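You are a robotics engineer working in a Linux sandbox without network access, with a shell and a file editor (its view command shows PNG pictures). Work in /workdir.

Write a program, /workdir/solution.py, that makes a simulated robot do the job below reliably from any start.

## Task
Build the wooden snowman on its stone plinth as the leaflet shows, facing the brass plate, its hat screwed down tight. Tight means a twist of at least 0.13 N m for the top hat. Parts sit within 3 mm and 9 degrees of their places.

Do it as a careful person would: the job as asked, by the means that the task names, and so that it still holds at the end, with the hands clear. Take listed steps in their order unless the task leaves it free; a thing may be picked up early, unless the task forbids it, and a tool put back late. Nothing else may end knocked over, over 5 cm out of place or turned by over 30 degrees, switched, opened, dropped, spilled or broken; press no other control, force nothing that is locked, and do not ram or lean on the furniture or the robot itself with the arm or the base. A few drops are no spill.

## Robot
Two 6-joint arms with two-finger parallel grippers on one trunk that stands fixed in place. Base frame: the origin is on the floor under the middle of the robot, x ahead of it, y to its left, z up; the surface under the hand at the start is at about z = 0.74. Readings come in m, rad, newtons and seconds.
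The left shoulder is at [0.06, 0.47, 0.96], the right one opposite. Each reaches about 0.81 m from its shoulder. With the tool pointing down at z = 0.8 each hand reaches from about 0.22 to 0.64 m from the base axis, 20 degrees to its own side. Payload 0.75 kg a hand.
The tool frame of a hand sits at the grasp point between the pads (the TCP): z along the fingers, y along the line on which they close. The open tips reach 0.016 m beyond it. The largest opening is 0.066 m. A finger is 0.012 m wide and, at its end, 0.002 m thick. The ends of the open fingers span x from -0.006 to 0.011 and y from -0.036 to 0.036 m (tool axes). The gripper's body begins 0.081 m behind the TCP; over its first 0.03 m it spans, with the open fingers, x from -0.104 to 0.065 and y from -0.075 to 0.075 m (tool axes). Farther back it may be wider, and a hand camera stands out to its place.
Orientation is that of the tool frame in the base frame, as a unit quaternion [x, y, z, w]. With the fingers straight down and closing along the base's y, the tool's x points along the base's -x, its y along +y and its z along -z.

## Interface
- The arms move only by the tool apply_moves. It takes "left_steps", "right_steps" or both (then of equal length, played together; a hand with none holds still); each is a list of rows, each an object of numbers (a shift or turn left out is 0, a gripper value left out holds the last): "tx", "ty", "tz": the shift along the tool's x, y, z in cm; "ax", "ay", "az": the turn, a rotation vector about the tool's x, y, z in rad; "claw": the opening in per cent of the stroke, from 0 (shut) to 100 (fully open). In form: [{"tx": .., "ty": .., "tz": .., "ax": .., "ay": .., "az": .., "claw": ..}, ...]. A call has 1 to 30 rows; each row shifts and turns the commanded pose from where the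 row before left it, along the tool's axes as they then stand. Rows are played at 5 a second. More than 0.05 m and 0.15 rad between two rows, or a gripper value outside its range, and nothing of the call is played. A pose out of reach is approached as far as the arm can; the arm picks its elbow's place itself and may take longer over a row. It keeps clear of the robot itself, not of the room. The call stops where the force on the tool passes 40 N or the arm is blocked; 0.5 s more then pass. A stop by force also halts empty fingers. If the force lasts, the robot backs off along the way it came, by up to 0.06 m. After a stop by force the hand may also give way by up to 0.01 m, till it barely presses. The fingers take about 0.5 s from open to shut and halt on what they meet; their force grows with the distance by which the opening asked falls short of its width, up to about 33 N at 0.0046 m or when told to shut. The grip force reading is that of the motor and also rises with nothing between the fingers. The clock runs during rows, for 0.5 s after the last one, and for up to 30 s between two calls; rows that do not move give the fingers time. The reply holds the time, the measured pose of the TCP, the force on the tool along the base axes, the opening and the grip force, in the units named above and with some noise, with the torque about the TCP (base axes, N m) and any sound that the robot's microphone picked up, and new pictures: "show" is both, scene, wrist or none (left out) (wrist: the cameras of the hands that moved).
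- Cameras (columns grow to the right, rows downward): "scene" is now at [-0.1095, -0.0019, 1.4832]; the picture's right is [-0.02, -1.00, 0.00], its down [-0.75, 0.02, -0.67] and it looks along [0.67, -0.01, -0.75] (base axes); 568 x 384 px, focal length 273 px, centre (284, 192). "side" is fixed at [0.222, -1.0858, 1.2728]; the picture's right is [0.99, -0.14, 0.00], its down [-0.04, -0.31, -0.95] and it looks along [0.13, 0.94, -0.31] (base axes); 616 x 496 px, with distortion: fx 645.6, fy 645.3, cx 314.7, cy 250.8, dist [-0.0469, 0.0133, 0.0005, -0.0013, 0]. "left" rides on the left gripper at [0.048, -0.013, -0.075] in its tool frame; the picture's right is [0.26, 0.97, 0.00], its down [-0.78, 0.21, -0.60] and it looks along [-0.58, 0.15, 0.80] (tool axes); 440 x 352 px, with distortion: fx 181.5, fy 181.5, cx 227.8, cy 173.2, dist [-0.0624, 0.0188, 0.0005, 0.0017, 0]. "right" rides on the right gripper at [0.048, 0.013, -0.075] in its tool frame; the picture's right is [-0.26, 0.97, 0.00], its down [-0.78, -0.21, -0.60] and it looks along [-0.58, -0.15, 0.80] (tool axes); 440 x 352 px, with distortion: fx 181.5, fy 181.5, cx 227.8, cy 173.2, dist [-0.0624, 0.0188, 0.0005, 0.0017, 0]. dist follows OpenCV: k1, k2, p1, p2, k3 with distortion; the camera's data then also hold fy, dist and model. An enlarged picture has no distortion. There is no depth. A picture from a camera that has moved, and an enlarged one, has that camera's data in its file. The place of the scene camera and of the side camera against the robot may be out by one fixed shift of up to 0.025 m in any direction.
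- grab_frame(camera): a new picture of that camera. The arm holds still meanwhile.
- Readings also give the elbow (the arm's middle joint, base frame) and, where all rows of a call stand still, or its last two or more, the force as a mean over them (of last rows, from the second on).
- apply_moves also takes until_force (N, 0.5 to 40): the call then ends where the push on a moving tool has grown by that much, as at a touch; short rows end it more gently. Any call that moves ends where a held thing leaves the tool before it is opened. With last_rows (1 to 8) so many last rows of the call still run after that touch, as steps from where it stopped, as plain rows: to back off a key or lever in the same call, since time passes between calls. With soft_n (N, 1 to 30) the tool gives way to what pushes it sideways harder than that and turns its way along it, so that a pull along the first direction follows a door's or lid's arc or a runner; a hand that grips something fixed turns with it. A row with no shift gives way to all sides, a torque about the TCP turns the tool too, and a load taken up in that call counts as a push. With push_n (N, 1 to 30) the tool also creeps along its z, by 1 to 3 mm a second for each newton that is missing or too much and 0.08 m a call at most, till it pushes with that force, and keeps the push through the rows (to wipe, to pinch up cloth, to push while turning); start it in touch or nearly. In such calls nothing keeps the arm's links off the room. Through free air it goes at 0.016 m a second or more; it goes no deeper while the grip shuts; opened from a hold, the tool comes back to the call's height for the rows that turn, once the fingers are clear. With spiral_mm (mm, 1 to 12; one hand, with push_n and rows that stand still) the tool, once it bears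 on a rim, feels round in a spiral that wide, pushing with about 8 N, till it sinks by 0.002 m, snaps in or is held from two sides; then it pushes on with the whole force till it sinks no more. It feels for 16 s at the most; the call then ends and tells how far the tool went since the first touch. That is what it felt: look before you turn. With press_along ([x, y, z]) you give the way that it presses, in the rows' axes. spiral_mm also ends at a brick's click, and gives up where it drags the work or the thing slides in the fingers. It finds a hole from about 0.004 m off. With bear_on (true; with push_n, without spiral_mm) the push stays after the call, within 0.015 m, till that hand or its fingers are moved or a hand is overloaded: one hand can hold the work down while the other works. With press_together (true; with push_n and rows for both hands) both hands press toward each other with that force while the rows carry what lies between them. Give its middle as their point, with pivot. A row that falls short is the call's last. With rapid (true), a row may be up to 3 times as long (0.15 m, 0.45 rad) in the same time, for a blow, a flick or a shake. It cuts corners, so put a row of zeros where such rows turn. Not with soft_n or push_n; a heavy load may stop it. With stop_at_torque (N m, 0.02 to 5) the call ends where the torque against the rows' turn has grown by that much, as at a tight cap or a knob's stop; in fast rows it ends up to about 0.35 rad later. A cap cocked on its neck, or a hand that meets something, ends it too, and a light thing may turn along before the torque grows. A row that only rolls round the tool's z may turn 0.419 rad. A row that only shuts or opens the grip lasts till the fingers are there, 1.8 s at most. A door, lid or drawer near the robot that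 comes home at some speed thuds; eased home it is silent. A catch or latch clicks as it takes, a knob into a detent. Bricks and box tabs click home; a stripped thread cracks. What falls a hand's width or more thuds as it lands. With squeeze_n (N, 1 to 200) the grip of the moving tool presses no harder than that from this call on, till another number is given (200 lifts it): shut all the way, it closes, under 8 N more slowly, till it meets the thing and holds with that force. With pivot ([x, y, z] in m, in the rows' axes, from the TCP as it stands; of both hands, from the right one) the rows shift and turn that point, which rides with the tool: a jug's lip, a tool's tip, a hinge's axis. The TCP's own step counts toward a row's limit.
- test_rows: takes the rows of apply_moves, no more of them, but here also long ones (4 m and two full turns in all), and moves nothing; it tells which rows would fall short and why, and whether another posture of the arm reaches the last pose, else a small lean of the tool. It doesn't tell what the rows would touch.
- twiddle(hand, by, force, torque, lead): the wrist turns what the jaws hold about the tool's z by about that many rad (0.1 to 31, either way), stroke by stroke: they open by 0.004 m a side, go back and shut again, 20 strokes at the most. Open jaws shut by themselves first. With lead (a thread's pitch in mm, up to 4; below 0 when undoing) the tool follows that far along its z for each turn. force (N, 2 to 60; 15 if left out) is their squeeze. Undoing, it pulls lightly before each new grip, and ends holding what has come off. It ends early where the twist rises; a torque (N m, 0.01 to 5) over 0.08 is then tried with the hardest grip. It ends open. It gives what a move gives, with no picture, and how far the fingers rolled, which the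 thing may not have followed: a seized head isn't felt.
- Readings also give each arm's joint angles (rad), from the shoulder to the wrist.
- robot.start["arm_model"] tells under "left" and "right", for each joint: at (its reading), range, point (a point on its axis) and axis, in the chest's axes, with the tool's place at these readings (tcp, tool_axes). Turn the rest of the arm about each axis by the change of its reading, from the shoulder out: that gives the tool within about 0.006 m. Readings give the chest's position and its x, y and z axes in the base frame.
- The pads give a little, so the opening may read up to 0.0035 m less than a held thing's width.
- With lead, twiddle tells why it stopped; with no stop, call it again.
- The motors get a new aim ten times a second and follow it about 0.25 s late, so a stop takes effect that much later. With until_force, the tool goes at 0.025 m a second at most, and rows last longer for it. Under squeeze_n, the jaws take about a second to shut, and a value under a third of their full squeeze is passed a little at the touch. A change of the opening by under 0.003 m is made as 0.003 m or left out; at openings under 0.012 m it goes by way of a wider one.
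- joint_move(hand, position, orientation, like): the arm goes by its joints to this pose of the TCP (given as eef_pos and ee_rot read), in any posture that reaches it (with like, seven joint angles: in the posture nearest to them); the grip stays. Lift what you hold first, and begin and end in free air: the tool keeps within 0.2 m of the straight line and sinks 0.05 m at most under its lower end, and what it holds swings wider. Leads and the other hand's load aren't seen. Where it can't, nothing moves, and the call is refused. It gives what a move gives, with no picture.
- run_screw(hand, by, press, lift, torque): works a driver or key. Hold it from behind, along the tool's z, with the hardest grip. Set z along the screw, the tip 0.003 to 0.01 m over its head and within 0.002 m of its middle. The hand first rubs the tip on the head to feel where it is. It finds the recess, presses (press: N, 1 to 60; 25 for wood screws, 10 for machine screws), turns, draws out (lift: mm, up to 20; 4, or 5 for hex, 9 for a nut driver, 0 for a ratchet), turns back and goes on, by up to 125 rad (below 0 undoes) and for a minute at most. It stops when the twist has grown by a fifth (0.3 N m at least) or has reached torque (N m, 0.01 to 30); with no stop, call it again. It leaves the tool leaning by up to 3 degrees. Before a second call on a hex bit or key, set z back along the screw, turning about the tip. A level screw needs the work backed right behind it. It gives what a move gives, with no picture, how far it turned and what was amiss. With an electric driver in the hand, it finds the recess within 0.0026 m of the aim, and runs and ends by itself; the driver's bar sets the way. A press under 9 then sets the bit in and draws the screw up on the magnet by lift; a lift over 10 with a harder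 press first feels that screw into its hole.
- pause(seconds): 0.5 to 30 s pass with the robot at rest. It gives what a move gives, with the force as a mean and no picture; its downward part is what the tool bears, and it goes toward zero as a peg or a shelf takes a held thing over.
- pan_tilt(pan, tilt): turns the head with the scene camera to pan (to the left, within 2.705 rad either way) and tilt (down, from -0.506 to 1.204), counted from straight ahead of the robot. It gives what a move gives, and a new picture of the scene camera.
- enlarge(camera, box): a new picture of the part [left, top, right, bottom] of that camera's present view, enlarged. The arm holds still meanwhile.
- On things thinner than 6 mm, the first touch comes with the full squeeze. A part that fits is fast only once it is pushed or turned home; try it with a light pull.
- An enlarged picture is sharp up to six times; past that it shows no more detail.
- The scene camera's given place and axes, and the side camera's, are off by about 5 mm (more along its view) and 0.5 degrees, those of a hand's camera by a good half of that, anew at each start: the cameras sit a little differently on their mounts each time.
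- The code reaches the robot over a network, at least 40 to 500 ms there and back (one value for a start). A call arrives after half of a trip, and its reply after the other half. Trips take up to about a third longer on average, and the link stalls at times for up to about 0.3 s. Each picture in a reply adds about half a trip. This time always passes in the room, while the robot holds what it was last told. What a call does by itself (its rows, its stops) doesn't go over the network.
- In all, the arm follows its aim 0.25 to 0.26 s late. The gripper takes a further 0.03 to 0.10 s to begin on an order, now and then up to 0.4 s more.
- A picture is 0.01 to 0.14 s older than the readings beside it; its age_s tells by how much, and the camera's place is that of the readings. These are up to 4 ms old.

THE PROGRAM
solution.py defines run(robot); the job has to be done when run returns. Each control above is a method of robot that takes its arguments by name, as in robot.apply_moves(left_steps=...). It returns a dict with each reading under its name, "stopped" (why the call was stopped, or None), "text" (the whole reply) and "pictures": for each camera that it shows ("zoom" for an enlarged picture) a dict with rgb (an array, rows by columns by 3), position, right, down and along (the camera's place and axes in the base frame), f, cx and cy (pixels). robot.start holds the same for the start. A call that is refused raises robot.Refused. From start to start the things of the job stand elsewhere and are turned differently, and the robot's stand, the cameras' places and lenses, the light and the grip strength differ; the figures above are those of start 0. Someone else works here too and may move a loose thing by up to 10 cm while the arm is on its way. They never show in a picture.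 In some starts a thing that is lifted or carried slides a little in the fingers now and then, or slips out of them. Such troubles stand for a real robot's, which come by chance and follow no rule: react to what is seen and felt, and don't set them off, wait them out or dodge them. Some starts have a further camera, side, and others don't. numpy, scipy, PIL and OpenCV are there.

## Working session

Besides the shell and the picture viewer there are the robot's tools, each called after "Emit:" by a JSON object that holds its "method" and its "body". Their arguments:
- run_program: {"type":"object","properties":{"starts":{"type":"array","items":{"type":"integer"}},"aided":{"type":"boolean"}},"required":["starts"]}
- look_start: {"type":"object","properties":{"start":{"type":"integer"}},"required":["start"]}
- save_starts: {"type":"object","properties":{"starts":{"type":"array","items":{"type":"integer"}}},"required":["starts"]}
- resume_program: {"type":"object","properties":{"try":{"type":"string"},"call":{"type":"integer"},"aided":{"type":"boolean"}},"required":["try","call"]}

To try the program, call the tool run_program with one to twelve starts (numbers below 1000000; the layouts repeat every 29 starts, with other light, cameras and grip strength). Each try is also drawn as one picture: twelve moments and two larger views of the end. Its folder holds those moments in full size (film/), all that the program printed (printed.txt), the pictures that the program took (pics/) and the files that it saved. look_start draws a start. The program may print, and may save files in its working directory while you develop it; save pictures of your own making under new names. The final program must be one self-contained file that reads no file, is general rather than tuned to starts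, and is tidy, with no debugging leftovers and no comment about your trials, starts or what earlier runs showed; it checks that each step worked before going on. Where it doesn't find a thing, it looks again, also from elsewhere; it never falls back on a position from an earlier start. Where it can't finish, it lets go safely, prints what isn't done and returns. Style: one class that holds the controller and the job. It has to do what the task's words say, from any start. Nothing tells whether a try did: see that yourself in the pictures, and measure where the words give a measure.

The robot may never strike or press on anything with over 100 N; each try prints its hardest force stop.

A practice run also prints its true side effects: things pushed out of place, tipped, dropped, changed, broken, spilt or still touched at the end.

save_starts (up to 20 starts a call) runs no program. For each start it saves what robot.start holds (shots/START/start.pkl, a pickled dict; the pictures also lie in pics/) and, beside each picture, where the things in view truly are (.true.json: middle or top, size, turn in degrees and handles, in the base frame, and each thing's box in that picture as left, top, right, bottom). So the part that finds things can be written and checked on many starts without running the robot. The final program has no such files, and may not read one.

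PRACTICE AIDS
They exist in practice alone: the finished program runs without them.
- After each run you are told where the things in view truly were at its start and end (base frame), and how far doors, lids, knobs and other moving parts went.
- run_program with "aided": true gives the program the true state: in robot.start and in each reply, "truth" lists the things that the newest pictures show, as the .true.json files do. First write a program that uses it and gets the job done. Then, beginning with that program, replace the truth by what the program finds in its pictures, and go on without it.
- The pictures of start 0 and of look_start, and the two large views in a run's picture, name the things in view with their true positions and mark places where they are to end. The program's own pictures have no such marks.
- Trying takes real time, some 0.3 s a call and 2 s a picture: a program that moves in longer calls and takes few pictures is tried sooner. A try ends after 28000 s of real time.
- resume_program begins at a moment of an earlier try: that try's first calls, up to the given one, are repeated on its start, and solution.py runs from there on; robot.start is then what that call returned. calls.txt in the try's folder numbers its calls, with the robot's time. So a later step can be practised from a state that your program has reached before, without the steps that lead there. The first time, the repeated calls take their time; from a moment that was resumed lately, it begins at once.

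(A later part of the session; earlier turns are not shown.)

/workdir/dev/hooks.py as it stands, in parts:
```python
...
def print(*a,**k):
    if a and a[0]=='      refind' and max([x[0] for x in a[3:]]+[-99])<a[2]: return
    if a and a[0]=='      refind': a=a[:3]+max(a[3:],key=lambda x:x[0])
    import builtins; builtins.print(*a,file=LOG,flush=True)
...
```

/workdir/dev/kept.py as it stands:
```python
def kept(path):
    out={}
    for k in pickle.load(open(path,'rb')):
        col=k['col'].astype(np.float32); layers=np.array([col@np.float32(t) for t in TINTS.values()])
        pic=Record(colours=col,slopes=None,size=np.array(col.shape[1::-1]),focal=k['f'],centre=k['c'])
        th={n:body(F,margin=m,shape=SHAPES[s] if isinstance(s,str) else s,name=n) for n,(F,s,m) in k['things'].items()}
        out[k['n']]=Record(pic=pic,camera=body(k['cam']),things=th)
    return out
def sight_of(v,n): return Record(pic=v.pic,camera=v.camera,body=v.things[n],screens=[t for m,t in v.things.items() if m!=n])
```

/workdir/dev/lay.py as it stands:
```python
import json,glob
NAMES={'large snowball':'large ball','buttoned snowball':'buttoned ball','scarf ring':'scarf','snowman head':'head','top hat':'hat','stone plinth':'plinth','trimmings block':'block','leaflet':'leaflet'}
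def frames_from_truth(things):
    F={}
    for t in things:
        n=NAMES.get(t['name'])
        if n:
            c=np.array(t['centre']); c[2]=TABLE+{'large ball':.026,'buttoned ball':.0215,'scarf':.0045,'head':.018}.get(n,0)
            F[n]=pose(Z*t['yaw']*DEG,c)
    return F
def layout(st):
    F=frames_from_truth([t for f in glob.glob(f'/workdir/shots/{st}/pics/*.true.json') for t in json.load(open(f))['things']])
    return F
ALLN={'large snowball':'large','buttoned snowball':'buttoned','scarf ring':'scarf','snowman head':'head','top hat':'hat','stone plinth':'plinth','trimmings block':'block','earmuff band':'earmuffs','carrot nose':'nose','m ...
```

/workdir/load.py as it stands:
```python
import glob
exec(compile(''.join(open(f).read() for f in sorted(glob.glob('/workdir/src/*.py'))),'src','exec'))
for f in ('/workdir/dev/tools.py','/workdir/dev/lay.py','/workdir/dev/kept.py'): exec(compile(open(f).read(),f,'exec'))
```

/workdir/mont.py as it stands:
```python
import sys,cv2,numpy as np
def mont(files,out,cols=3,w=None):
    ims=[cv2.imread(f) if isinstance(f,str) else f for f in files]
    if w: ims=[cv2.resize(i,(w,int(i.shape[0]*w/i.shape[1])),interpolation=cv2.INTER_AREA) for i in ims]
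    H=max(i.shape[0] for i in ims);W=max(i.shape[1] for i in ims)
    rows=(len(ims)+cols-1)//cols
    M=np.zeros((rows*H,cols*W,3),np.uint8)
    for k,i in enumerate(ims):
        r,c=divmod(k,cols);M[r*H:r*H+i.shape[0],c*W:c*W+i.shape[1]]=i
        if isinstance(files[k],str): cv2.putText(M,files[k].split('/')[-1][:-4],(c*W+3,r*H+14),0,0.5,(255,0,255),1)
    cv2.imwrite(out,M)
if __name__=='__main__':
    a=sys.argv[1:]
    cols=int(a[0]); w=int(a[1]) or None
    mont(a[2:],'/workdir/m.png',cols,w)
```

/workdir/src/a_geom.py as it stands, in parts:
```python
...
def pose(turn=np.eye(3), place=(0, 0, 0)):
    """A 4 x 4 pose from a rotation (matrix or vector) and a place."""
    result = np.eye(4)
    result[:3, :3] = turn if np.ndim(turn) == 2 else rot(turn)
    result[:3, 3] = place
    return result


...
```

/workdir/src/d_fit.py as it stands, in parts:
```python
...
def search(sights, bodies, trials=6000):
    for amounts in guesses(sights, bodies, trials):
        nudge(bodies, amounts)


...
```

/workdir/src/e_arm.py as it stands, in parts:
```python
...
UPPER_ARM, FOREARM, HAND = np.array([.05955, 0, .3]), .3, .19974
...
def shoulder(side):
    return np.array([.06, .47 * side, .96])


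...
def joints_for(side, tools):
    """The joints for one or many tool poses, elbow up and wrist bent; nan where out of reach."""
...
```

```bash
cd /workdir; grep -v -e 'joints off' runs/035_start7/log.txt | sed -n '/===== head/,$p' | cut -c1-200 | head -60; grep -v -e 'joints off' runs/035_start7/log.txt | sed -n '/===== large/,/===== buttoned/p' | cut -c1-200 | head -50
```

```text
===== head c 194 t 
  [74 c197] plinth:107/0.79 block:59/0.97 largeb:25/0.96 button:29/0.86 scarf:17/0.59 head:58/0.97 earmuf:12/0.33 hat:52/0.98 broom:21/1.00 [-0.    0.01  0.03  0.09  0.14 -0.45]
  [75 c198] head:152/0.99 [ 0.03 -0.01 -0.04  0.29 -0.34  0.22]
inspect head [ 0.    0.    0.38 -0.46  0.33  0.  ] 0.5551423346567299
PLAN head 2.3621873405922846 left 19.999999999999993 0.042
  [76 c202] head:71/0.89 hat:91/1.00 [-0.03 -0.07 -0.05 -0.26 -0.02  0.51]
approach [-0.28  0.42  0.07  1.58  1.56 -0.6 ]
  [77 c204] head:84/0.93 hat:81/1.00 [ 0.11 -0.19  0.04 -0.87 -0.43  0.43]
  [78 c206] head:97/0.93 hat:55/1.00 [ 0.11 -0.05 -0.02 -0.26  0.07  0.07]
take off 1 [ 0.01 -0.21  0.19] [ 0.17  0.07 -0.52]
width 0.0403 0.042
  [79 c209] head:184/0.92 [ 0.02 -0.02  0.02 -0.1  -0.22  0.07]
in hand [-0.26  1.16 -0.05 -0.33 -0.79  0.22] 0.0403
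PLACE 0 0 1.7085179949765388
  [80 c212] plinth:125/0.82 block:94/1.00 largeb:23/1.00 button:44/0.91 scarf:48/0.81 head:91/0.95 leftar:10/0.90 righta:10/0.90 earmuf:28/0.82 tree:25/0.76 broom:47/0.85 [0. 0. 0. 0. 0. 0.]
  [81 c214] plinth:142/0.86 block:68/1.00 button:28/0.96 scarf:78/0.87 head:157/0.94 righta:16/0.88 earmuf:22/0.77 [ 0.24  0.1  -0.16 -1.35 -0.83 -0.01]
steer 58.5 [-0.33  0.79 -0.05 -0.4   0.1  57.76] [0. 0.] -85.1
  REPLY 215 apply_moves time: 349.4 | left_eef_pos: [0.4383, 0.0767, 0.958] | left_ee_rot: [0.943, 0.289, -0.161, 0.041] | left_force: [-2.0, 2.4, -0.5] | left_wrist_torque: [-0.15, -0.08, 0.03] | lef
Starting afresh: the left arm was stopped: stopped in row 2 (left hand): the force on the tool passed its limit at 40 N (the readings are from after the stop); the commanded pose is now the measured o
  [82 c218] plinth:66/0.91 block:54/1.00 head:188/0.91 righta:37/0.86 [ 0.07 -0.04 -0.   -0.18  0.12 -0.19]
in hand [ 0.05  0.1   0.04  0.03 -0.05 -0.08] 0.0403
  REPLY 219 apply_moves time: 354.4 | left_eef_pos: [0.4415, 0.0863, 0.9803] | left_ee_rot: [0.934, 0.32, -0.153, 0.04] | left_force: [-20.7, 15.7, -5.9] | left_wrist_torque: [0.1, -0.13, 0.06] | left
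Starting afresh: the left arm was stopped: stopped in row 4 (left hand): the force on the tool passed its limit at 40 N (the readings are from after the stop); the commanded pose is now the measured o
  REPLY 220 apply_moves time: 356.1 | left_eef_pos: [0.4467, 0.0967, 0.9895] | left_ee_rot: [0.922, 0.357, -0.146, 0.041] | left_force: [-27.2, 20.3, -11.3] | left_wrist_torque: [-0.05, -0.32, 0.14] |
Starting afresh: the left arm was stopped: stopped in row 4 (left hand): the force on the tool passed its limit at 40 N (the readings are from after the stop); the commanded pose is now the measured o
  REPLY 221 apply_moves time: 357.7 | left_eef_pos: [0.4515, 0.109, 1.0021] | left_ee_rot: [0.905, 0.399, -0.139, 0.044] | left_force: [-24.3, 18.0, -9.5] | left_wrist_torque: [0.08, -0.12, 0.08] | le
Starting afresh: the left arm was stopped: stopped in row 4 (left hand): the force on the tool passed its limit at 40 N (the readings are from after the stop); the commanded pose is now the measured o
  [83 c236] plinth:385/0.89 block:328/0.98 leafle:38/1.00 hat:72/0.99 [-0.02 -0.05  0.03  0.02 -0.07 -0.26]
PLACE 0 0 1.7279804849565927
      refind head 74.4 76.1 [ 0.06  0.56  0.13 -0.14 -0.16]
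  [84 c238] plinth:136/0.86 block:96/1.00 largeb:24/1.00 button:44/0.95 scarf:50/0.82 head:93/0.95 leftar:11/0.64 righta:14/0.64 earmuf:31/0.90 tree:22/0.82 broom:47/0.81 [-0.02 -0.05  0.03  0.02 -0.0
  [85 c240] plinth:151/0.87 block:71/1.00 button:33/1.00 scarf:87/0.86 head:154/0.92 leftar:9/1.00 righta:18/0.72 earmuf:19/0.74 [-0.04  0.19 -0.1  -0.04 -0.04 -0.12]
steer 58.5 [ 0.24  0.32 -0.07  1.45  0.91 57.81] [0. 0.] -85.0
  REPLY 241 apply_moves time: 381.9 | left_eef_pos: [0.4386, 0.0779, 0.9558] | left_ee_rot: [0.943, 0.289, -0.161, 0.043] | left_force: [-22.0, 17.3, -8.3] | left_wrist_torque: [-0.26, -0.21, 0.04] | 
Starting afresh: the left arm was stopped: stopped in row 2 (left hand): the force on the tool passed its limit at 40 N (the readings are from after the stop); the commanded pose is now the measured o
  [86 c244] plinth:51/0.84 block:54/1.00 head:179/0.93 righta:47/0.89 [-0.02 -0.13 -0.02  0.01  0.3   0.15]
in hand [ 0.05  0.05  0.11  0.01 -0.01 -0.06] 0.0403
  REPLY 245 apply_moves time: 387.1 | left_eef_pos: [0.4435, 0.0868, 0.9799] | left_ee_rot: [0.933, 0.322, -0.154, 0.049] | left_force: [-28.1, 21.9, -8.8] | left_wrist_torque: [-0.09, -0.3, 0.14] | l
Starting afresh: the left arm was stopped: stopped in row 4 (left hand): the force on the tool passed its limit at 40 N (the readings are from after the stop); the commanded pose is now the measured o
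  REPLY 246 apply_moves time: 388.6 | left_eef_pos: [0.4502, 0.1011, 0.9921] | left_ee_rot: [0.915, 0.372, -0.145, 0.05] | left_force: [-26.7, 20.6, -10.4] | left_wrist_torque: [-0.01, -0.33, 0.11] | 
Starting afresh: the left arm was stopped: stopped in row 4 (left hand): the force on the tool passed its limit at 40 N (the readings are from after the stop); the commanded pose is now the measured o
  [87 c261] plinth:383/0.89 block:330/0.98 leafle:38/1.00 hat:72/0.97 [ 0.02 -0.04  0.02 -0.03 -0.24 -0.11]
PLACE 0 0 1.710313260672775
  [88 c263] plinth:132/0.86 block:92/1.00 largeb:26/1.00 button:44/0.93 scarf:45/0.89 head:89/0.96 leftar:11/0.73 righta:17/0.71 earmuf:30/0.90 tree:21/0.76 broom:48/0.81 [ 0.02 -0.04  0.02 -0.03 -0.2
  REPLY 264 apply_moves time: 411.2 | left_eef_pos: [0.4386, 0.0784, 0.958] | left_ee_rot: [0.943, 0.29, -0.159, 0.044] | left_force: [-13.8, 10.3, -4.1] | left_wrist_torque: [-0.24, -0.2, 0.08] | lef
Starting afresh: the left arm was stopped: stopped in row 2 (left hand): the force on the tool passed its limit at 40 N (the readings are from after the stop); the commanded pose is now the measured o
Traceback (most recent call last):
  File "solution.py", line 1764, in run
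    try: b.build()
         ~~~~~~~^^
  File "solution.py", line 1692, in build
    self.mount(name)
    ~~~~~~~~~~^^^^^^
  File "solution.py", line 1746, in mount
    print('=====',name,'c',s.robot.n,'t',round(s.robot.last['time']) if 'time' in s.robot.last else ''); Builder.mount(s,name)
                                                                                                         ~~~~~~~~~~~~~^^^^^^^^
  File "solution.py", line 1678, in mount
    self.persist(self.advance, self.things[name])
    ~~~~~~~~~~~~^^^^^^^^^^^^^^^^^^^^^^^^^^^^^^^^^
  File "solution.py", line 1675, in persist
===== large ball c 33 t 
  [7 c38] plinth:47/0.96 largeb:61/1.00 button:49/0.88 scarf:30/0.97 [ 0.05 -0.07  0.09 -0.5  -0.14  0.02]
  [8 c39] largeb:130/1.00 [ 0.11  0.08 -0.08  0.46 -0.64 -0.47]
inspect large ball [ 0.    0.    2.46 -0.27 -0.51  0.  ] 1.1405258333517438
PLAN large ball 2.5825108564089514 left 50.00000000000001 0.058
  [9 c43] plinth:98/0.73 largeb:67/0.91 button:43/0.79 head:18/0.61 [-0.07 -0.12 -0.   -0.   -0.13  0.67]
approach [ 0.14  0.51 -0.18  0.46 -0.94  0.9 ]
  [10 c45] plinth:70/0.74 largeb:84/0.95 button:25/0.84 head:15/0.67 [ 0.03 -0.35  0.02  0.31 -0.75 -0.08]
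  [11 c47] plinth:57/0.91 largeb:88/0.99 button:10/1.00 head:13/0.54 [-0.01  0.06 -0.01 -0.26 -0.26 -0.09]
take off 1 [-0.04  0.21 -0.02] [ 0.17 -0.09 -0.42]
width 0.0547 0.058
  [12 c50] plinth:48/0.98 largeb:128/0.96 [-0.01 -0.01  0.02  0.17  0.1   0.28]
in hand [-0.11 -0.19 -0.07  0.54 -0.22 -0.33] 0.0547
PLACE 0 6 2.246671634627839
  [13 c52] block:117/0.96 largeb:80/0.95 righta:24/0.96 earmuf:20/0.80 tree:20/0.80 broom:36/0.81 [-0.05 -0.17  0.19 -1.28  0.43 -0.21]
  [14 c54] plinth:71/0.92 block:102/0.95 largeb:79/0.95 righta:17/0.82 earmuf:13/1.00 hat:12/1.00 tree:16/0.75 broom:23/0.78 [-0.2   0.01 -0.19  0.41  2.52  0.58]
  [15 c56] plinth:40/0.40 block:191/0.96 largeb:119/0.92 nose:16/1.00 righta:34/0.88 earmuf:25/0.88 tree:37/0.84 broom:56/0.64 [-0.01  0.03 -0.04  0.07 -0.06 -0.09]
steer 162.5 [  0.02   0.08   0.09   0.12  -0.88 161.17] [0. 0.] -84.9
  [16 c58] plinth:38/0.24 block:197/0.97 largeb:118/0.93 nose:13/1.00 righta:37/0.89 earmuf:24/0.83 tree:35/0.89 broom:56/0.64 [ 0.01  0.04 -0.06  0.35  0.24  0.63]
  [17 c58] block:199/0.97 largeb:118/0.93 nose:13/1.00 righta:37/0.89 earmuf:26/0.81 tree:35/0.89 broom:56/0.64 [ 0.01  0.04 -0.06  0.35  0.24  0.63]
Starting afresh: the plinth is not where it was.
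  [18 c61] block:61/0.90 largeb:127/0.98 nose:18/1.00 righta:48/0.90 earmuf:36/0.89 tree:48/0.83 broom:72/0.67 [ 0.01 -0.03  0.05 -0.77 -0.01 -0.33]
in hand [-0.02  0.01  0.01 -0.01 -0.04  0.01] 0.0547
  [19 c76] plinth:445/0.93 block:329/0.98 leafle:38/1.00 button:85/0.92 scarf:48/0.81 head:52/0.90 hat:73/0.99 [-0.09 -0.03  0.03 -0.12  0.26 -0.48]
PLACE 0 6 2.2142418103102464
      refind large ball 59.4 59.6 [-9.43  2.15 -0.01 -0.15  0.02]
  [20 c78] plinth:13/1.00 block:117/0.97 largeb:87/0.95 righta:22/0.77 earmuf:24/0.83 tree:21/0.81 broom:36/0.81 [-0.09 -0.03  0.03 -0.12  0.26 -0.48]
  [21 c80] plinth:102/1.00 block:81/0.98 largeb:88/0.97 hat:43/1.00 [ 0.07  0.03 -0.04 -0.02 -0.36  0.31]
      refind large ball 70.6 70.7 [-0.65 -0.2  -0.01  0.07 -0.01]
  [22 c82] plinth:74/0.93 block:141/0.99 largeb:119/0.97 nose:10/1.00 broom:11/1.00 [-0.06  0.02  0.15 -0.29 -0.05 -0.38]
steer 162.5 [ -1.2   -0.38  -0.18   0.13   0.06 162.56] [0. 0.] -85.0
  [23 c84] plinth:79/0.95 block:121/1.00 largeb:125/0.90 [ 0.01  0.02 -0.02  0.13  0.07  0.05]
steer 161.5 [  0.05  -0.    -0.16  -0.06   0.66 160.64] [0. 0.] -85.0
  [24 c86] plinth:21/0.95 block:125/1.00 largeb:129/0.98 [ 0.01 -0.01 -0.01 -0.13 -0.09  0.13]
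steer 140.0 [ -0.28  -0.23  -0.11  -0.08  -2.59 144.07] [0. 0.] -85.0
  [25 c88] plinth:22/0.95 block:141/1.00 largeb:133/0.96 [-0.01 -0.01  0.   -0.13  0.    0.03]
steer 137.0 [ -1.17   0.07   0.47   0.28  -3.42 142.74] [0. 0.] -85.0
      refind large ball 66.9 77.0 [ 2.17 -0.36  0.01  0.02  0.09]
  [26 c90] plinth:22/1.00 block:116/1.00 largeb:131/0.97 [-0.   -0.01 -0.03  0.02  0.05 -0.07]
steer 134.0 [  4.48  -0.64   0.06  -0.49  -2.81 136.04] [0. 0.] -85.1
  [27 c92] plinth:50/1.00 block:51/1.00 largeb:96/0.92 [ 0.02  0.02 -0.    0.21 -0.09  0.1 ]
steer 95.0 [ 0.3   0.12 -0.21  0.04 -0.01 96.48] [0. 0.] -85.1
      refind large ball 46.7 48.1 [ 0.07  0.18  0.21 -0.02  0.03]
  [28 c94] plinth:171/0.98 block:12/1.00 largeb:77/0.91 hat:85/1.00 [-0.01  0.04  0.02  0.22 -0.36 -0.22]
steer 55.5 [ 0.35  0.27 -0.31  0.33 -0.03 58.09] [0. 0.] -85.0
      refind large ball 37.3 47.4 [-0.16 -0.14  0.37  0.04  0.06]
  [29 c96] plinth:177/1.00 largeb:76/0.91 hat:81/1.00 broom:22/0.59 [-0.02  0.   -0.04  0.2   0.13 -0.47]
steer 23.0 [-0.22 -0.08 -0.38  0.46  0.05 23.89] [0. 0.] -85.0
  [30 c99] plinth:129/0.89 block:158/1.00 largeb:138/0.96 [-0.    0.07  0.05  0.04 -0.09 -0.23]
left [ 0.17  0.06 -0.31  0.    0.02  0.32]
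```

```bash
cd /workdir; grep -e REPLY runs/035_start7/log.txt | cut -c1-420 | head -3; head -c 1500 runs/035_start7/calls.txt; cat > t21.py <<'E'
exec(open('load.py').read())
import re
for l in open('runs/035_start7/log.txt'):
    if 'REPLY' in l:
        g=lambda k: eval(re.search(k+r': (\[.*?\])',l).group(1))
        T=pose(Rotation.from_quat(g('left_ee_rot')).as_matrix(),g('left_eef_pos'))
        j=joints_for(1,T); span=np.linalg.norm(T[:3,3]-HAND*T[:3,2]-shoulder(1))
        print(round(span,3),j.round(2),g('left_force'))
E
python3 t21.py
```

```text
  REPLY 215 apply_moves time: 349.4 | left_eef_pos: [0.4383, 0.0767, 0.958] | left_ee_rot: [0.943, 0.289, -0.161, 0.041] | left_force: [-2.0, 2.4, -0.5] | left_wrist_torque: [-0.15, -0.08, 0.03] | left_grip_width: 0.0403 | left_gripper_force: 24.4 | left_joint angles: [0.691, 0.853, 0.0, 0.602, 0.323, 1.785, -1.803] | left_elbow: [0.2641, 0.3011, 1.1119] | right_eef_pos: [0.3761, -0.4703, 1.1484] | right_ee_rot: [0.0
  REPLY 219 apply_moves time: 354.4 | left_eef_pos: [0.4415, 0.0863, 0.9803] | left_ee_rot: [0.934, 0.32, -0.153, 0.04] | left_force: [-20.7, 15.7, -5.9] | left_wrist_torque: [0.1, -0.13, 0.06] | left_grip_width: 0.0403 | left_gripper_force: 23.7 | left_joint angles: [0.679, 0.826, 0.0, 0.576, 0.311, 1.826, -1.74] | left_elbow: [0.263, 0.306, 1.12] | right_eef_pos: [0.3761, -0.4702, 1.1484] | right_ee_rot: [0.001, 0.
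  REPLY 220 apply_moves time: 356.1 | left_eef_pos: [0.4467, 0.0967, 0.9895] | left_ee_rot: [0.922, 0.357, -0.146, 0.041] | left_force: [-27.2, 20.3, -11.3] | left_wrist_torque: [-0.05, -0.32, 0.14] | left_grip_width: 0.0403 | left_gripper_force: 23.9 | left_joint angles: [0.66, 0.784, 0.0, 0.62, 0.302, 1.81, -1.681] | left_elbow: [0.261, 0.314, 1.1301] | right_eef_pos: [0.3761, -0.4702, 1.1484] | right_ee_rot: [0.00
1 5.2 s apply_moves
2 6.2 s joint_move
3 11.2 s apply_moves
4 12.2 s joint_move
5 13.6 s pan_tilt
6 14.0 s enlarge
7 14.4 s enlarge
8 14.8 s enlarge
9 15.2 s enlarge
10 15.6 s enlarge
11 16.0 s enlarge
12 16.4 s enlarge
13 16.7 s enlarge
14 17.1 s enlarge
15 17.5 s enlarge
16 17.9 s enlarge
17 18.2 s enlarge
18 36.2 s enlarge
19 36.6 s enlarge
20 38.0 s apply_moves
21 43.0 s apply_moves
22 43.3 s enlarge
23 44.8 s apply_moves
24 48.7 s apply_moves
25 48.9 s enlarge
26 54.1 s apply_moves
27 55.1 s joint_move
28 56.3 s apply_moves
29 60.4 s apply_moves
30 60.6 s enlarge
31 62.3 s apply_moves
32 65.7 s apply_moves
33 66.0 s enlarge
34 70.7 s apply_moves
35 71.7 s joint_move
36 73.0 s apply_moves
37 77.2 s apply_moves
38 77.5 s enlarge
39 78.0 s enlarge
40 82.8 s apply_moves
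41 89.8 s apply_moves
42 90.8 s apply_moves
43 91.1 s enlarge
44 93.1 s apply_moves
45 93.3 s enlarge
46 95.3 s apply_moves
47 95.6 s enlarge
48 97.7 s apply_moves
49 99.4 s apply_moves
50 99.7 s enlarge
51 105.0 s apply_moves
52 105.3 s enlarge
53 107.8 s apply_moves
54 108.2 s enlarge
55 109.6 s apply_moves
56 109.8 s enlarge
57 111.4 s apply_moves
58 111.7 s enlarge
59 113.5 s apply_moves
60 115.3 s apply_moves
61 115.5 s enlarge
62 122.0 s apply_moves
63 123.0 s joint_move
64 124.3 s pan_tilt
65 124.7 s enlarge
66 125.1 s enlarge
67 125.5 s enlarge
68 125.9 s enlarge
69 126.2 s enlarge
70 126.7 s enlarge
71 127.0 s enlarge
72 127.4 s enlarge
73 127.8 s enlarge
74 128.1 s enlarge
75 128.5 s enlarge
76 128.0.594 [ 0.69  0.86  0.6   0.32  1.79 -1.8 ] [-2.0, 2.4, -0.5]
0.595 [ 0.68  0.83  0.58  0.31  1.83 -1.74] [-20.7, 15.7, -5.9]
0.593 [ 0.66  0.79  0.62  0.3   1.81 -1.68] [-27.2, 20.3, -11.3]
0.59 [ 0.64  0.74  0.66  0.29  1.8  -1.61] [-24.3, 18.0, -9.5]
0.592 [ 0.69  0.84  0.63  0.32  1.77 -1.81] [-22.0, 17.3, -8.3]
0.593 [ 0.67  0.81  0.61  0.32  1.8  -1.74] [-28.1, 21.9, -8.8]
0.59 [ 0.65  0.76  0.66  0.31  1.78 -1.67] [-26.7, 20.6, -10.4]
0.592 [ 0.69  0.84  0.63  0.32  1.77 -1.81] [-13.8, 10.3, -4.1]
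```

```bash
cd /workdir; grep -v -e 'joints off' runs/035_start12/log.txt | sed -n '/===== earmuffs/,$p' | cut -c1-200 | head -45; echo; grep -v -e 'joints off' runs/035_start5/log.txt | sed -n '/===== earmuffs/,/===== hat/p' | cut -c1-200 | head -60
```

```text
===== earmuffs c 384 t 
  [158 c388] plinth:44/1.00 block:164/0.97 earmuf:48/0.81 tree:21/0.76 broom:71/0.82 [-0.06  0.02  0.01  0.26  0.08  0.09]
inspect earmuffs [-0.07  0.02 -0.25  0.06  0.44 -0.05] 0.766767047261862
PLAN earmuffs 2.0723947405132686 left 30.000000000000004 0.057
  [159 c394] plinth:136/0.79 block:83/1.00 largeb:17/0.82 earmuf:89/0.66 tree:40/0.88 broom:62/0.55 [ 0.19  0.04  0.23 -0.8  -0.86 -0.51]
approach [ 0.72 -0.18 -0.65 -4.71 -2.6  -1.95]
  [160 c396] plinth:100/0.68 block:60/1.00 earmuf:103/0.59 tree:51/0.84 broom:77/0.55 [-0.82  0.36  0.38  3.1   3.71  4.94]
  [161 c398] plinth:80/0.54 block:46/1.00 earmuf:121/0.51 tree:56/0.84 broom:91/0.65 [-0.01  0.05 -0.06 -0.42 -0.05 -0.02]
take off 1 [-0.18 -0.08 -0.22] [-0.94 -0.07  0.83]
width 0.0589 0.057
  [162 c401] block:11/0.91 earmuf:248/0.61 tree:77/0.90 broom:83/0.94 [ 0.02  0.06 -0.03 -0.1  -0.23 -0.13]
draw 0.004 [-0.29 -0.73 -0.61  0.03  0.02  3.12] [ 0.    0.    0.61  0.97  0.26 -0.01]
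      refind earmuffs 44.6 44.6 [-0.22 -0.12 -0.19  0.24 -0.12]
  [163 c403] earmuf:250/0.62 tree:72/0.96 broom:80/0.94 [-0.11  0.02  0.05  0.36  0.19  0.42]
draw 0.007121163132683624 [-0.8  -0.07 -0.54 -0.53  0.1   6.52] [ 0.    0.    0.61  0.97  0.26 -0.01]
      refind earmuffs -5.4 32.7 [-0.    0.86 -1.35 -0.02  0.01]
  [164 c405] earmuf:238/0.58 tree:64/0.92 broom:78/0.95 [-0.06  0.02 -0.05  0.03 -0.21 -0.04]
draw 0.01051575120079606 [-0.44  0.48 -0.13 -1.23  0.04  9.45] [ 0.    0.    0.61  0.97  0.26 -0.01]
      refind earmuffs -5.8 14.9 [ 0.12  2.33 -0.71  0.12 -0.09]
  [165 c407] earmuf:246/0.48 tree:70/0.91 broom:77/0.92 [-0.11  0.03 -0.18 -0.03 -0.22  0.05]
draw 0.01345076430002767 [-0.11  1.76  1.9  -0.63  0.11 11.62] [ 0.    0.    0.61  0.97  0.26 -0.01]
      refind block 14.7 16.5 [ 0.    0.   -0.17 -0.47  0.  ]
      refind earmuffs -16.4 -0.3 [ 0.32  2.57 -0.23  0.17  0.32]
  [166 c409] block:31/1.00 earmuf:254/0.35 tree:64/0.91 broom:73/0.79 [-0.04  0.01 -0.08 -0.04 -0.31 -0.13]
  [167 c409] block:11/0.82 tree:64/0.86 broom:76/0.91 [-0.04  0.01 -0.08 -0.04 -0.31 -0.13]
Starting afresh: the earmuffs is not where it was.
      refind earmuffs -15.8 -4.8 [ 0.64  2.58 -0.5   0.35  0.06]
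  [168 c411] block:33/1.00 earmuf:251/0.37 tree:58/0.91 broom:66/0.89 [ 0.03 -0.02 -0.02 -0.23 -0.16 -0.27]
  [169 c411] block:11/0.82 tree:62/0.84 broom:72/0.83 [ 0.03 -0.02 -0.02 -0.23 -0.16 -0.27]
Starting afresh: the earmuffs is not where it was.
      refind earmuffs -9.9 -1.8 [-0.14  2.48 -0.72 -0.16 -0.11]
  [170 c413] block:34/1.00 earmuf:259/0.36 tree:61/0.92 broom:64/0.91 [-0.   -0.    0.   -0.01 -0.02 -0.06]
  [171 c413] block:34/0.97 tree:65/0.83 broom:69/0.84 [-0.   -0.    0.   -0.01 -0.02 -0.06]
Starting afresh: the earmuffs is not where it was.
  [172 c415] block:39/1.00 earmuf:244/0.31 tree:60/0.85 broom:46/0.83 [-0.01 -0.07  0.03 -0.15  0.05  0.05]
  [173 c415] block:40/0.97 tree:59/0.85 broom:47/0.81 [-0.01 -0.07  0.03 -0.15  0.05  0.05]
Starting afresh: the earmuffs is not where it was.
  [174 c417] block:41/1.00 earmuf:244/0.31 tree:54/0.81 broom:44/0.82 [ 0.01 -0.01  0.    0.05 -0.04  0.04]
  [175 c417] block:41/1.00 tree:53/0.83 broom:43/0.84 [ 0.01 -0.01  0.    0.05 -0.04  0.04]
Starting afresh: the earmuffs is not where it was.
  [176 c419] block:43/1.00 earmuf:251/0.28 tree:56/0.77 broom:43/0.77 [ 0.01 -0.02  0.   -0.03 -0.04 -0.09]
  [177 c419] block:42/1.00 tree:57/0.79 broom:40/0.78 [ 0.01 -0.02  0.   -0.03 -0.04 -0.09]
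Starting afresh: the earmuffs is not where it was.
      refind earmuffs -23.4 -21.0 [ 6.2  -0.52 -0.19 -1.85  2.04]
  [178 c422] block:41/0.93 earmuf:248/0.26 tree:96/0.80 broom:71/0.62 [ 0.   -0.01  0.01  0.04 -0.    0.07]

===== earmuffs c 355 t 
  [155 c362] plinth:81/0.85 block:135/0.97 earmuf:47/0.79 tree:40/0.93 broom:62/0.85 [-0.02  0.04  0.02  0.1  -0.39 -0.03]
inspect earmuffs [-0.01  0.   -0.    0.04 -0.08  0.  ] 0.7531362846763877
PLAN earmuffs 2.248036532923828 right 40.000000000000014 0.02
  [156 c365] plinth:47/0.68 block:195/0.99 largeb:11/0.45 button:16/1.00 head:16/0.81 leftar:14/0.64 earmuf:55/0.82 tree:65/0.77 broom:21/0.76 [ 0.15 -0.36  0.07 -0.99 -0.45 -0.55]
approach [-0.26  0.33  0.42  0.92 -0.08 -0.23]
  [157 c367] plinth:29/0.76 block:157/0.97 largeb:13/0.62 button:15/0.87 head:16/0.88 leftar:14/0.50 earmuf:65/0.80 tree:67/0.72 broom:17/0.82 [ 0.24 -0.07 -0.45 -0.23 -0.26  0.44]
  [158 c369] plinth:21/0.67 block:122/0.97 largeb:14/0.86 button:18/1.00 head:15/0.93 leftar:21/0.71 earmuf:65/0.88 tree:77/0.69 broom:11/1.00 [ 0.05  0.01  0.03  0.13 -0.76  0.39]
  [159 c371] plinth:19/0.89 block:121/0.97 largeb:13/0.85 button:19/0.95 head:16/0.94 leftar:18/0.78 earmuf:64/0.89 tree:72/0.67 broom:14/0.79 [-0.06 -0.03  0.    0.02  0.74 -0.18]
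  [160 c373] plinth:23/0.74 block:122/0.96 largeb:13/0.85 button:18/0.94 head:18/0.83 leftar:18/0.78 earmuf:68/0.84 tree:72/0.69 broom:16/0.88 [ 0.03 -0.03  0.02 -0.22 -0.15 -0.17]
take off 3 [-0.03 -0.1  -0.2 ] [-0.63 -0.29  0.27]
width 0.02 0.02
      refind plinth 13.3 20.7 [0.   0.   7.11 0.29 0.  ]
  [161 c376] plinth:50/0.82 block:25/1.00 largeb:16/0.56 button:10/0.70 earmuf:130/0.98 tree:43/0.98 [-0.02 -0.01  0.    0.12  0.27  0.02]
draw 0.004 [-0.19  0.08 -1.27  0.01  0.03  3.96] [-0.    0.    0.27  0.11 -0.31  0.  ]
  [162 c378] plinth:44/0.93 block:30/1.00 largeb:25/0.92 button:10/1.00 earmuf:128/0.97 tree:45/1.00 broom:12/0.92 [-0.01  0.01  0.01  0.    0.    0.06]
draw 0.007958947262499124 [-0.25 -0.51 -0.43 -0.02 -0.06  7.18] [-0.    0.    0.01  0.75 -0.96  0.01]
      refind earmuffs 57.5 58.9 [ 0.02 -0.22 -0.05  0.29 -0.03]
  [163 c380] plinth:45/1.00 block:33/1.00 largeb:22/0.95 earmuf:131/0.89 tree:47/0.94 broom:19/0.95 [-0.06 -0.04  0.07  0.    0.19  0.19]
draw 0.011175376409657375 [ 0.37 -0.56  0.04 -0.24  0.62 11.9 ] [-0.    0.    0.07  0.07 -0.55  0.  ]
  [164 c382] plinth:44/1.00 block:41/1.00 largeb:21/0.76 earmuf:131/0.92 tree:32/0.94 broom:24/1.00 [ 0.01  0.01  0.01 -0.03  0.   -0.38]
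draw 0.015899312668094297 [-0.11  0.07 -0.26 -0.04 -0.02 15.93] [-0.    0.    0.01  0.02 -0.44  0.  ]
  [165 c384] plinth:45/1.00 block:41/1.00 largeb:25/0.76 earmuf:128/0.91 tree:21/1.00 broom:31/1.00 [-0.01 -0.   -0.02 -0.03  0.08 -0.38]
draw 0.019926171891505026 [ 0.07 -0.23  0.33 -0.01 -0.   18.61] [ 0.   -0.   -0.05  0.67 -0.73  0.01]
      refind earmuffs 59.0 69.7 [-0.07 -0.05  0.15  0.42  0.07]
  [166 c386] plinth:47/1.00 block:43/1.00 largeb:24/0.75 earmuf:140/0.91 tree:18/1.00 broom:33/1.00 [ 0.01  0.01  0.   -0.   -0.1  -0.12]
draw 0.022609307655826135 [ 0.2  -0.26  0.18  0.15  0.64 21.16] [ 0.   -0.   -0.01  0.6  -0.59  0.01]
  [167 c388] plinth:52/1.00 block:48/0.62 largeb:23/0.83 earmuf:140/0.91 broom:38/0.97 [ 0.    0.03  0.    0.13 -0.01 -0.08]
draw 0.02516440493026439 [ 0.33 -0.19 -0.67  0.01  0.03 24.59] [-0.01  0.    0.98  0.37  0.54  0.  ]
  [168 c390] plinth:48/0.98 block:46/1.00 largeb:23/0.83 earmuf:143/0.91 tree:14/1.00 broom:46/0.98 [ 0.    0.03 -0.02  0.03  0.17  0.07]
draw 0.027 [-0.03 -0.23 -0.21 -0.01  0.01 26.72] [-0.    0.    0.06  0.66 -0.12  0.01]
Starting afresh: the earmuffs sticks in the block.
  [169 c393] plinth:56/0.57 block:45/1.00 largeb:12/0.92 earmuf:142/0.92 broom:73/0.97 [-0.   -0.    0.   -0.07 -0.11 -0.24]
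in hand [-0.03  0.09  0.02  0.01  0.   -0.01] 0.0192
  [170 c404] plinth:369/0.77 block:278/0.95 leafle:34/1.00 hat:68/0.99 [-0.02  0.04 -0.06  0.25 -0.18  0.07]
PLACE 0 0 0.7835974351992527
      refind earmuffs 49.3 50.6 [ 0.12  0.2  -0.51 -0.01 -0.25]
  [171 c406] plinth:56/0.93 button:32/0.84 scarf:24/0.67 head:67/0.90 nose:32/1.00 earmuf:57/0.91 [-0.02  0.04 -0.06  0.25 -0.18  0.07]
  [172 c408] plinth:63/0.97 largeb:13/1.00 button:56/0.79 scarf:29/0.72 head:42/0.74 nose:33/1.00 leftar:45/0.91 earmuf:54/0.96 [-0.23  0.27  0.13  2.78 -0.56 -0.34]
  [173 c410] plinth:11/1.00 scarf:24/0.88 head:105/0.84 nose:73/0.96 earmuf:139/0.92 [-0.02  0.05  0.02  0.04  0.16 -0.38]
steer 22.5 [ 0.05 -0.09 -0.37  0.4   1.32 24.32] [0. 0.] -99.9
  [174 c412] plinth:10/1.00 scarf:25/0.92 head:109/0.87 nose:68/0.99 earmuf:149/0.91 [ 0.06 -0.09 -0.01 -0.18 -0.12 -0.79]
steer 21.5 [ 0.09 -0.11 -0.44  0.33  1.45 21.04] [0. 0.] -99.9
  [175 c414] plinth:9/1.00 scarf:22/0.91 head:109/0.82 nose:71/0.92 earmuf:141/0.94 [-0.   -0.01 -0.01  0.09 -0.05 -0.14]
steer 21.0 [-0.01 -0.21  0.17  0.63 -0.28 20.83] [0. 0.] -99.9
  [176 c416] button:21/0.67 scarf:56/0.79 head:31/0.81 nose:52/0.87 earmuf:122/0.93 [-0.   -0.02 -0.02 -0.06 -0.02 -0.23]
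steer -0.0 [ 0.21  0.45  0.08 -1.48  0.23  0.83] [0. 0.] -99.9
      refind earmuffs 49.3 57.3 [-0.08  0.05 -0.32  0.19 -0.18]
  [177 c418] button:31/0.90 scarf:57/0.79 head:29/0.76 nose:57/0.89 earmuf:128/0.86 [-0.01 -0.01 -0.03 -0.16  0.11 -0.09]
steer -1.0 [ 0.06  0.17  0.17 -0.4   0.25  0.81] [0. 0.] -99.9
      refind earmuffs 44.8 63.1 [-0.11  0.14 -0.5   0.26 -0.27]
  [178 c420] button:25/0.60 scarf:56/0.80 head:28/0.64 nose:53/0.92 earmuf:120/0.94 [-0.02 -0.01 -0.03  0.04  0.26 -0.3 ]
steer -3.0 [-0.09  0.72 -0.13 -0.62  0.36  0.71] [0. 0.] -99.9
  [179 c423] plinth:62/0.98 button:80/0.86 scarf:57/0.84 head:67/0.87 nose:80/0.75 leftar:31/0.90 earmuf:142/0.93 [ 0.01 -0.   -0.02  0.28 -0.16 -0.3 ]
left [ 0.01 -0.02 -0.08 -0.02  0.1   0.89]
MISFIT earmuffs [ 0.01 -0.02 -0.08 -0.02  0.1   0.89]
===== hat c 423 t 
```

```bash
cd /workdir; o=runs/035_start12/ov; python3 mont.py 3 600 $o/158.jpg $o/159.jpg $o/161.jpg $o/162.jpg $o/164.jpg $o/166.jpg
```

```text
(no output)
```

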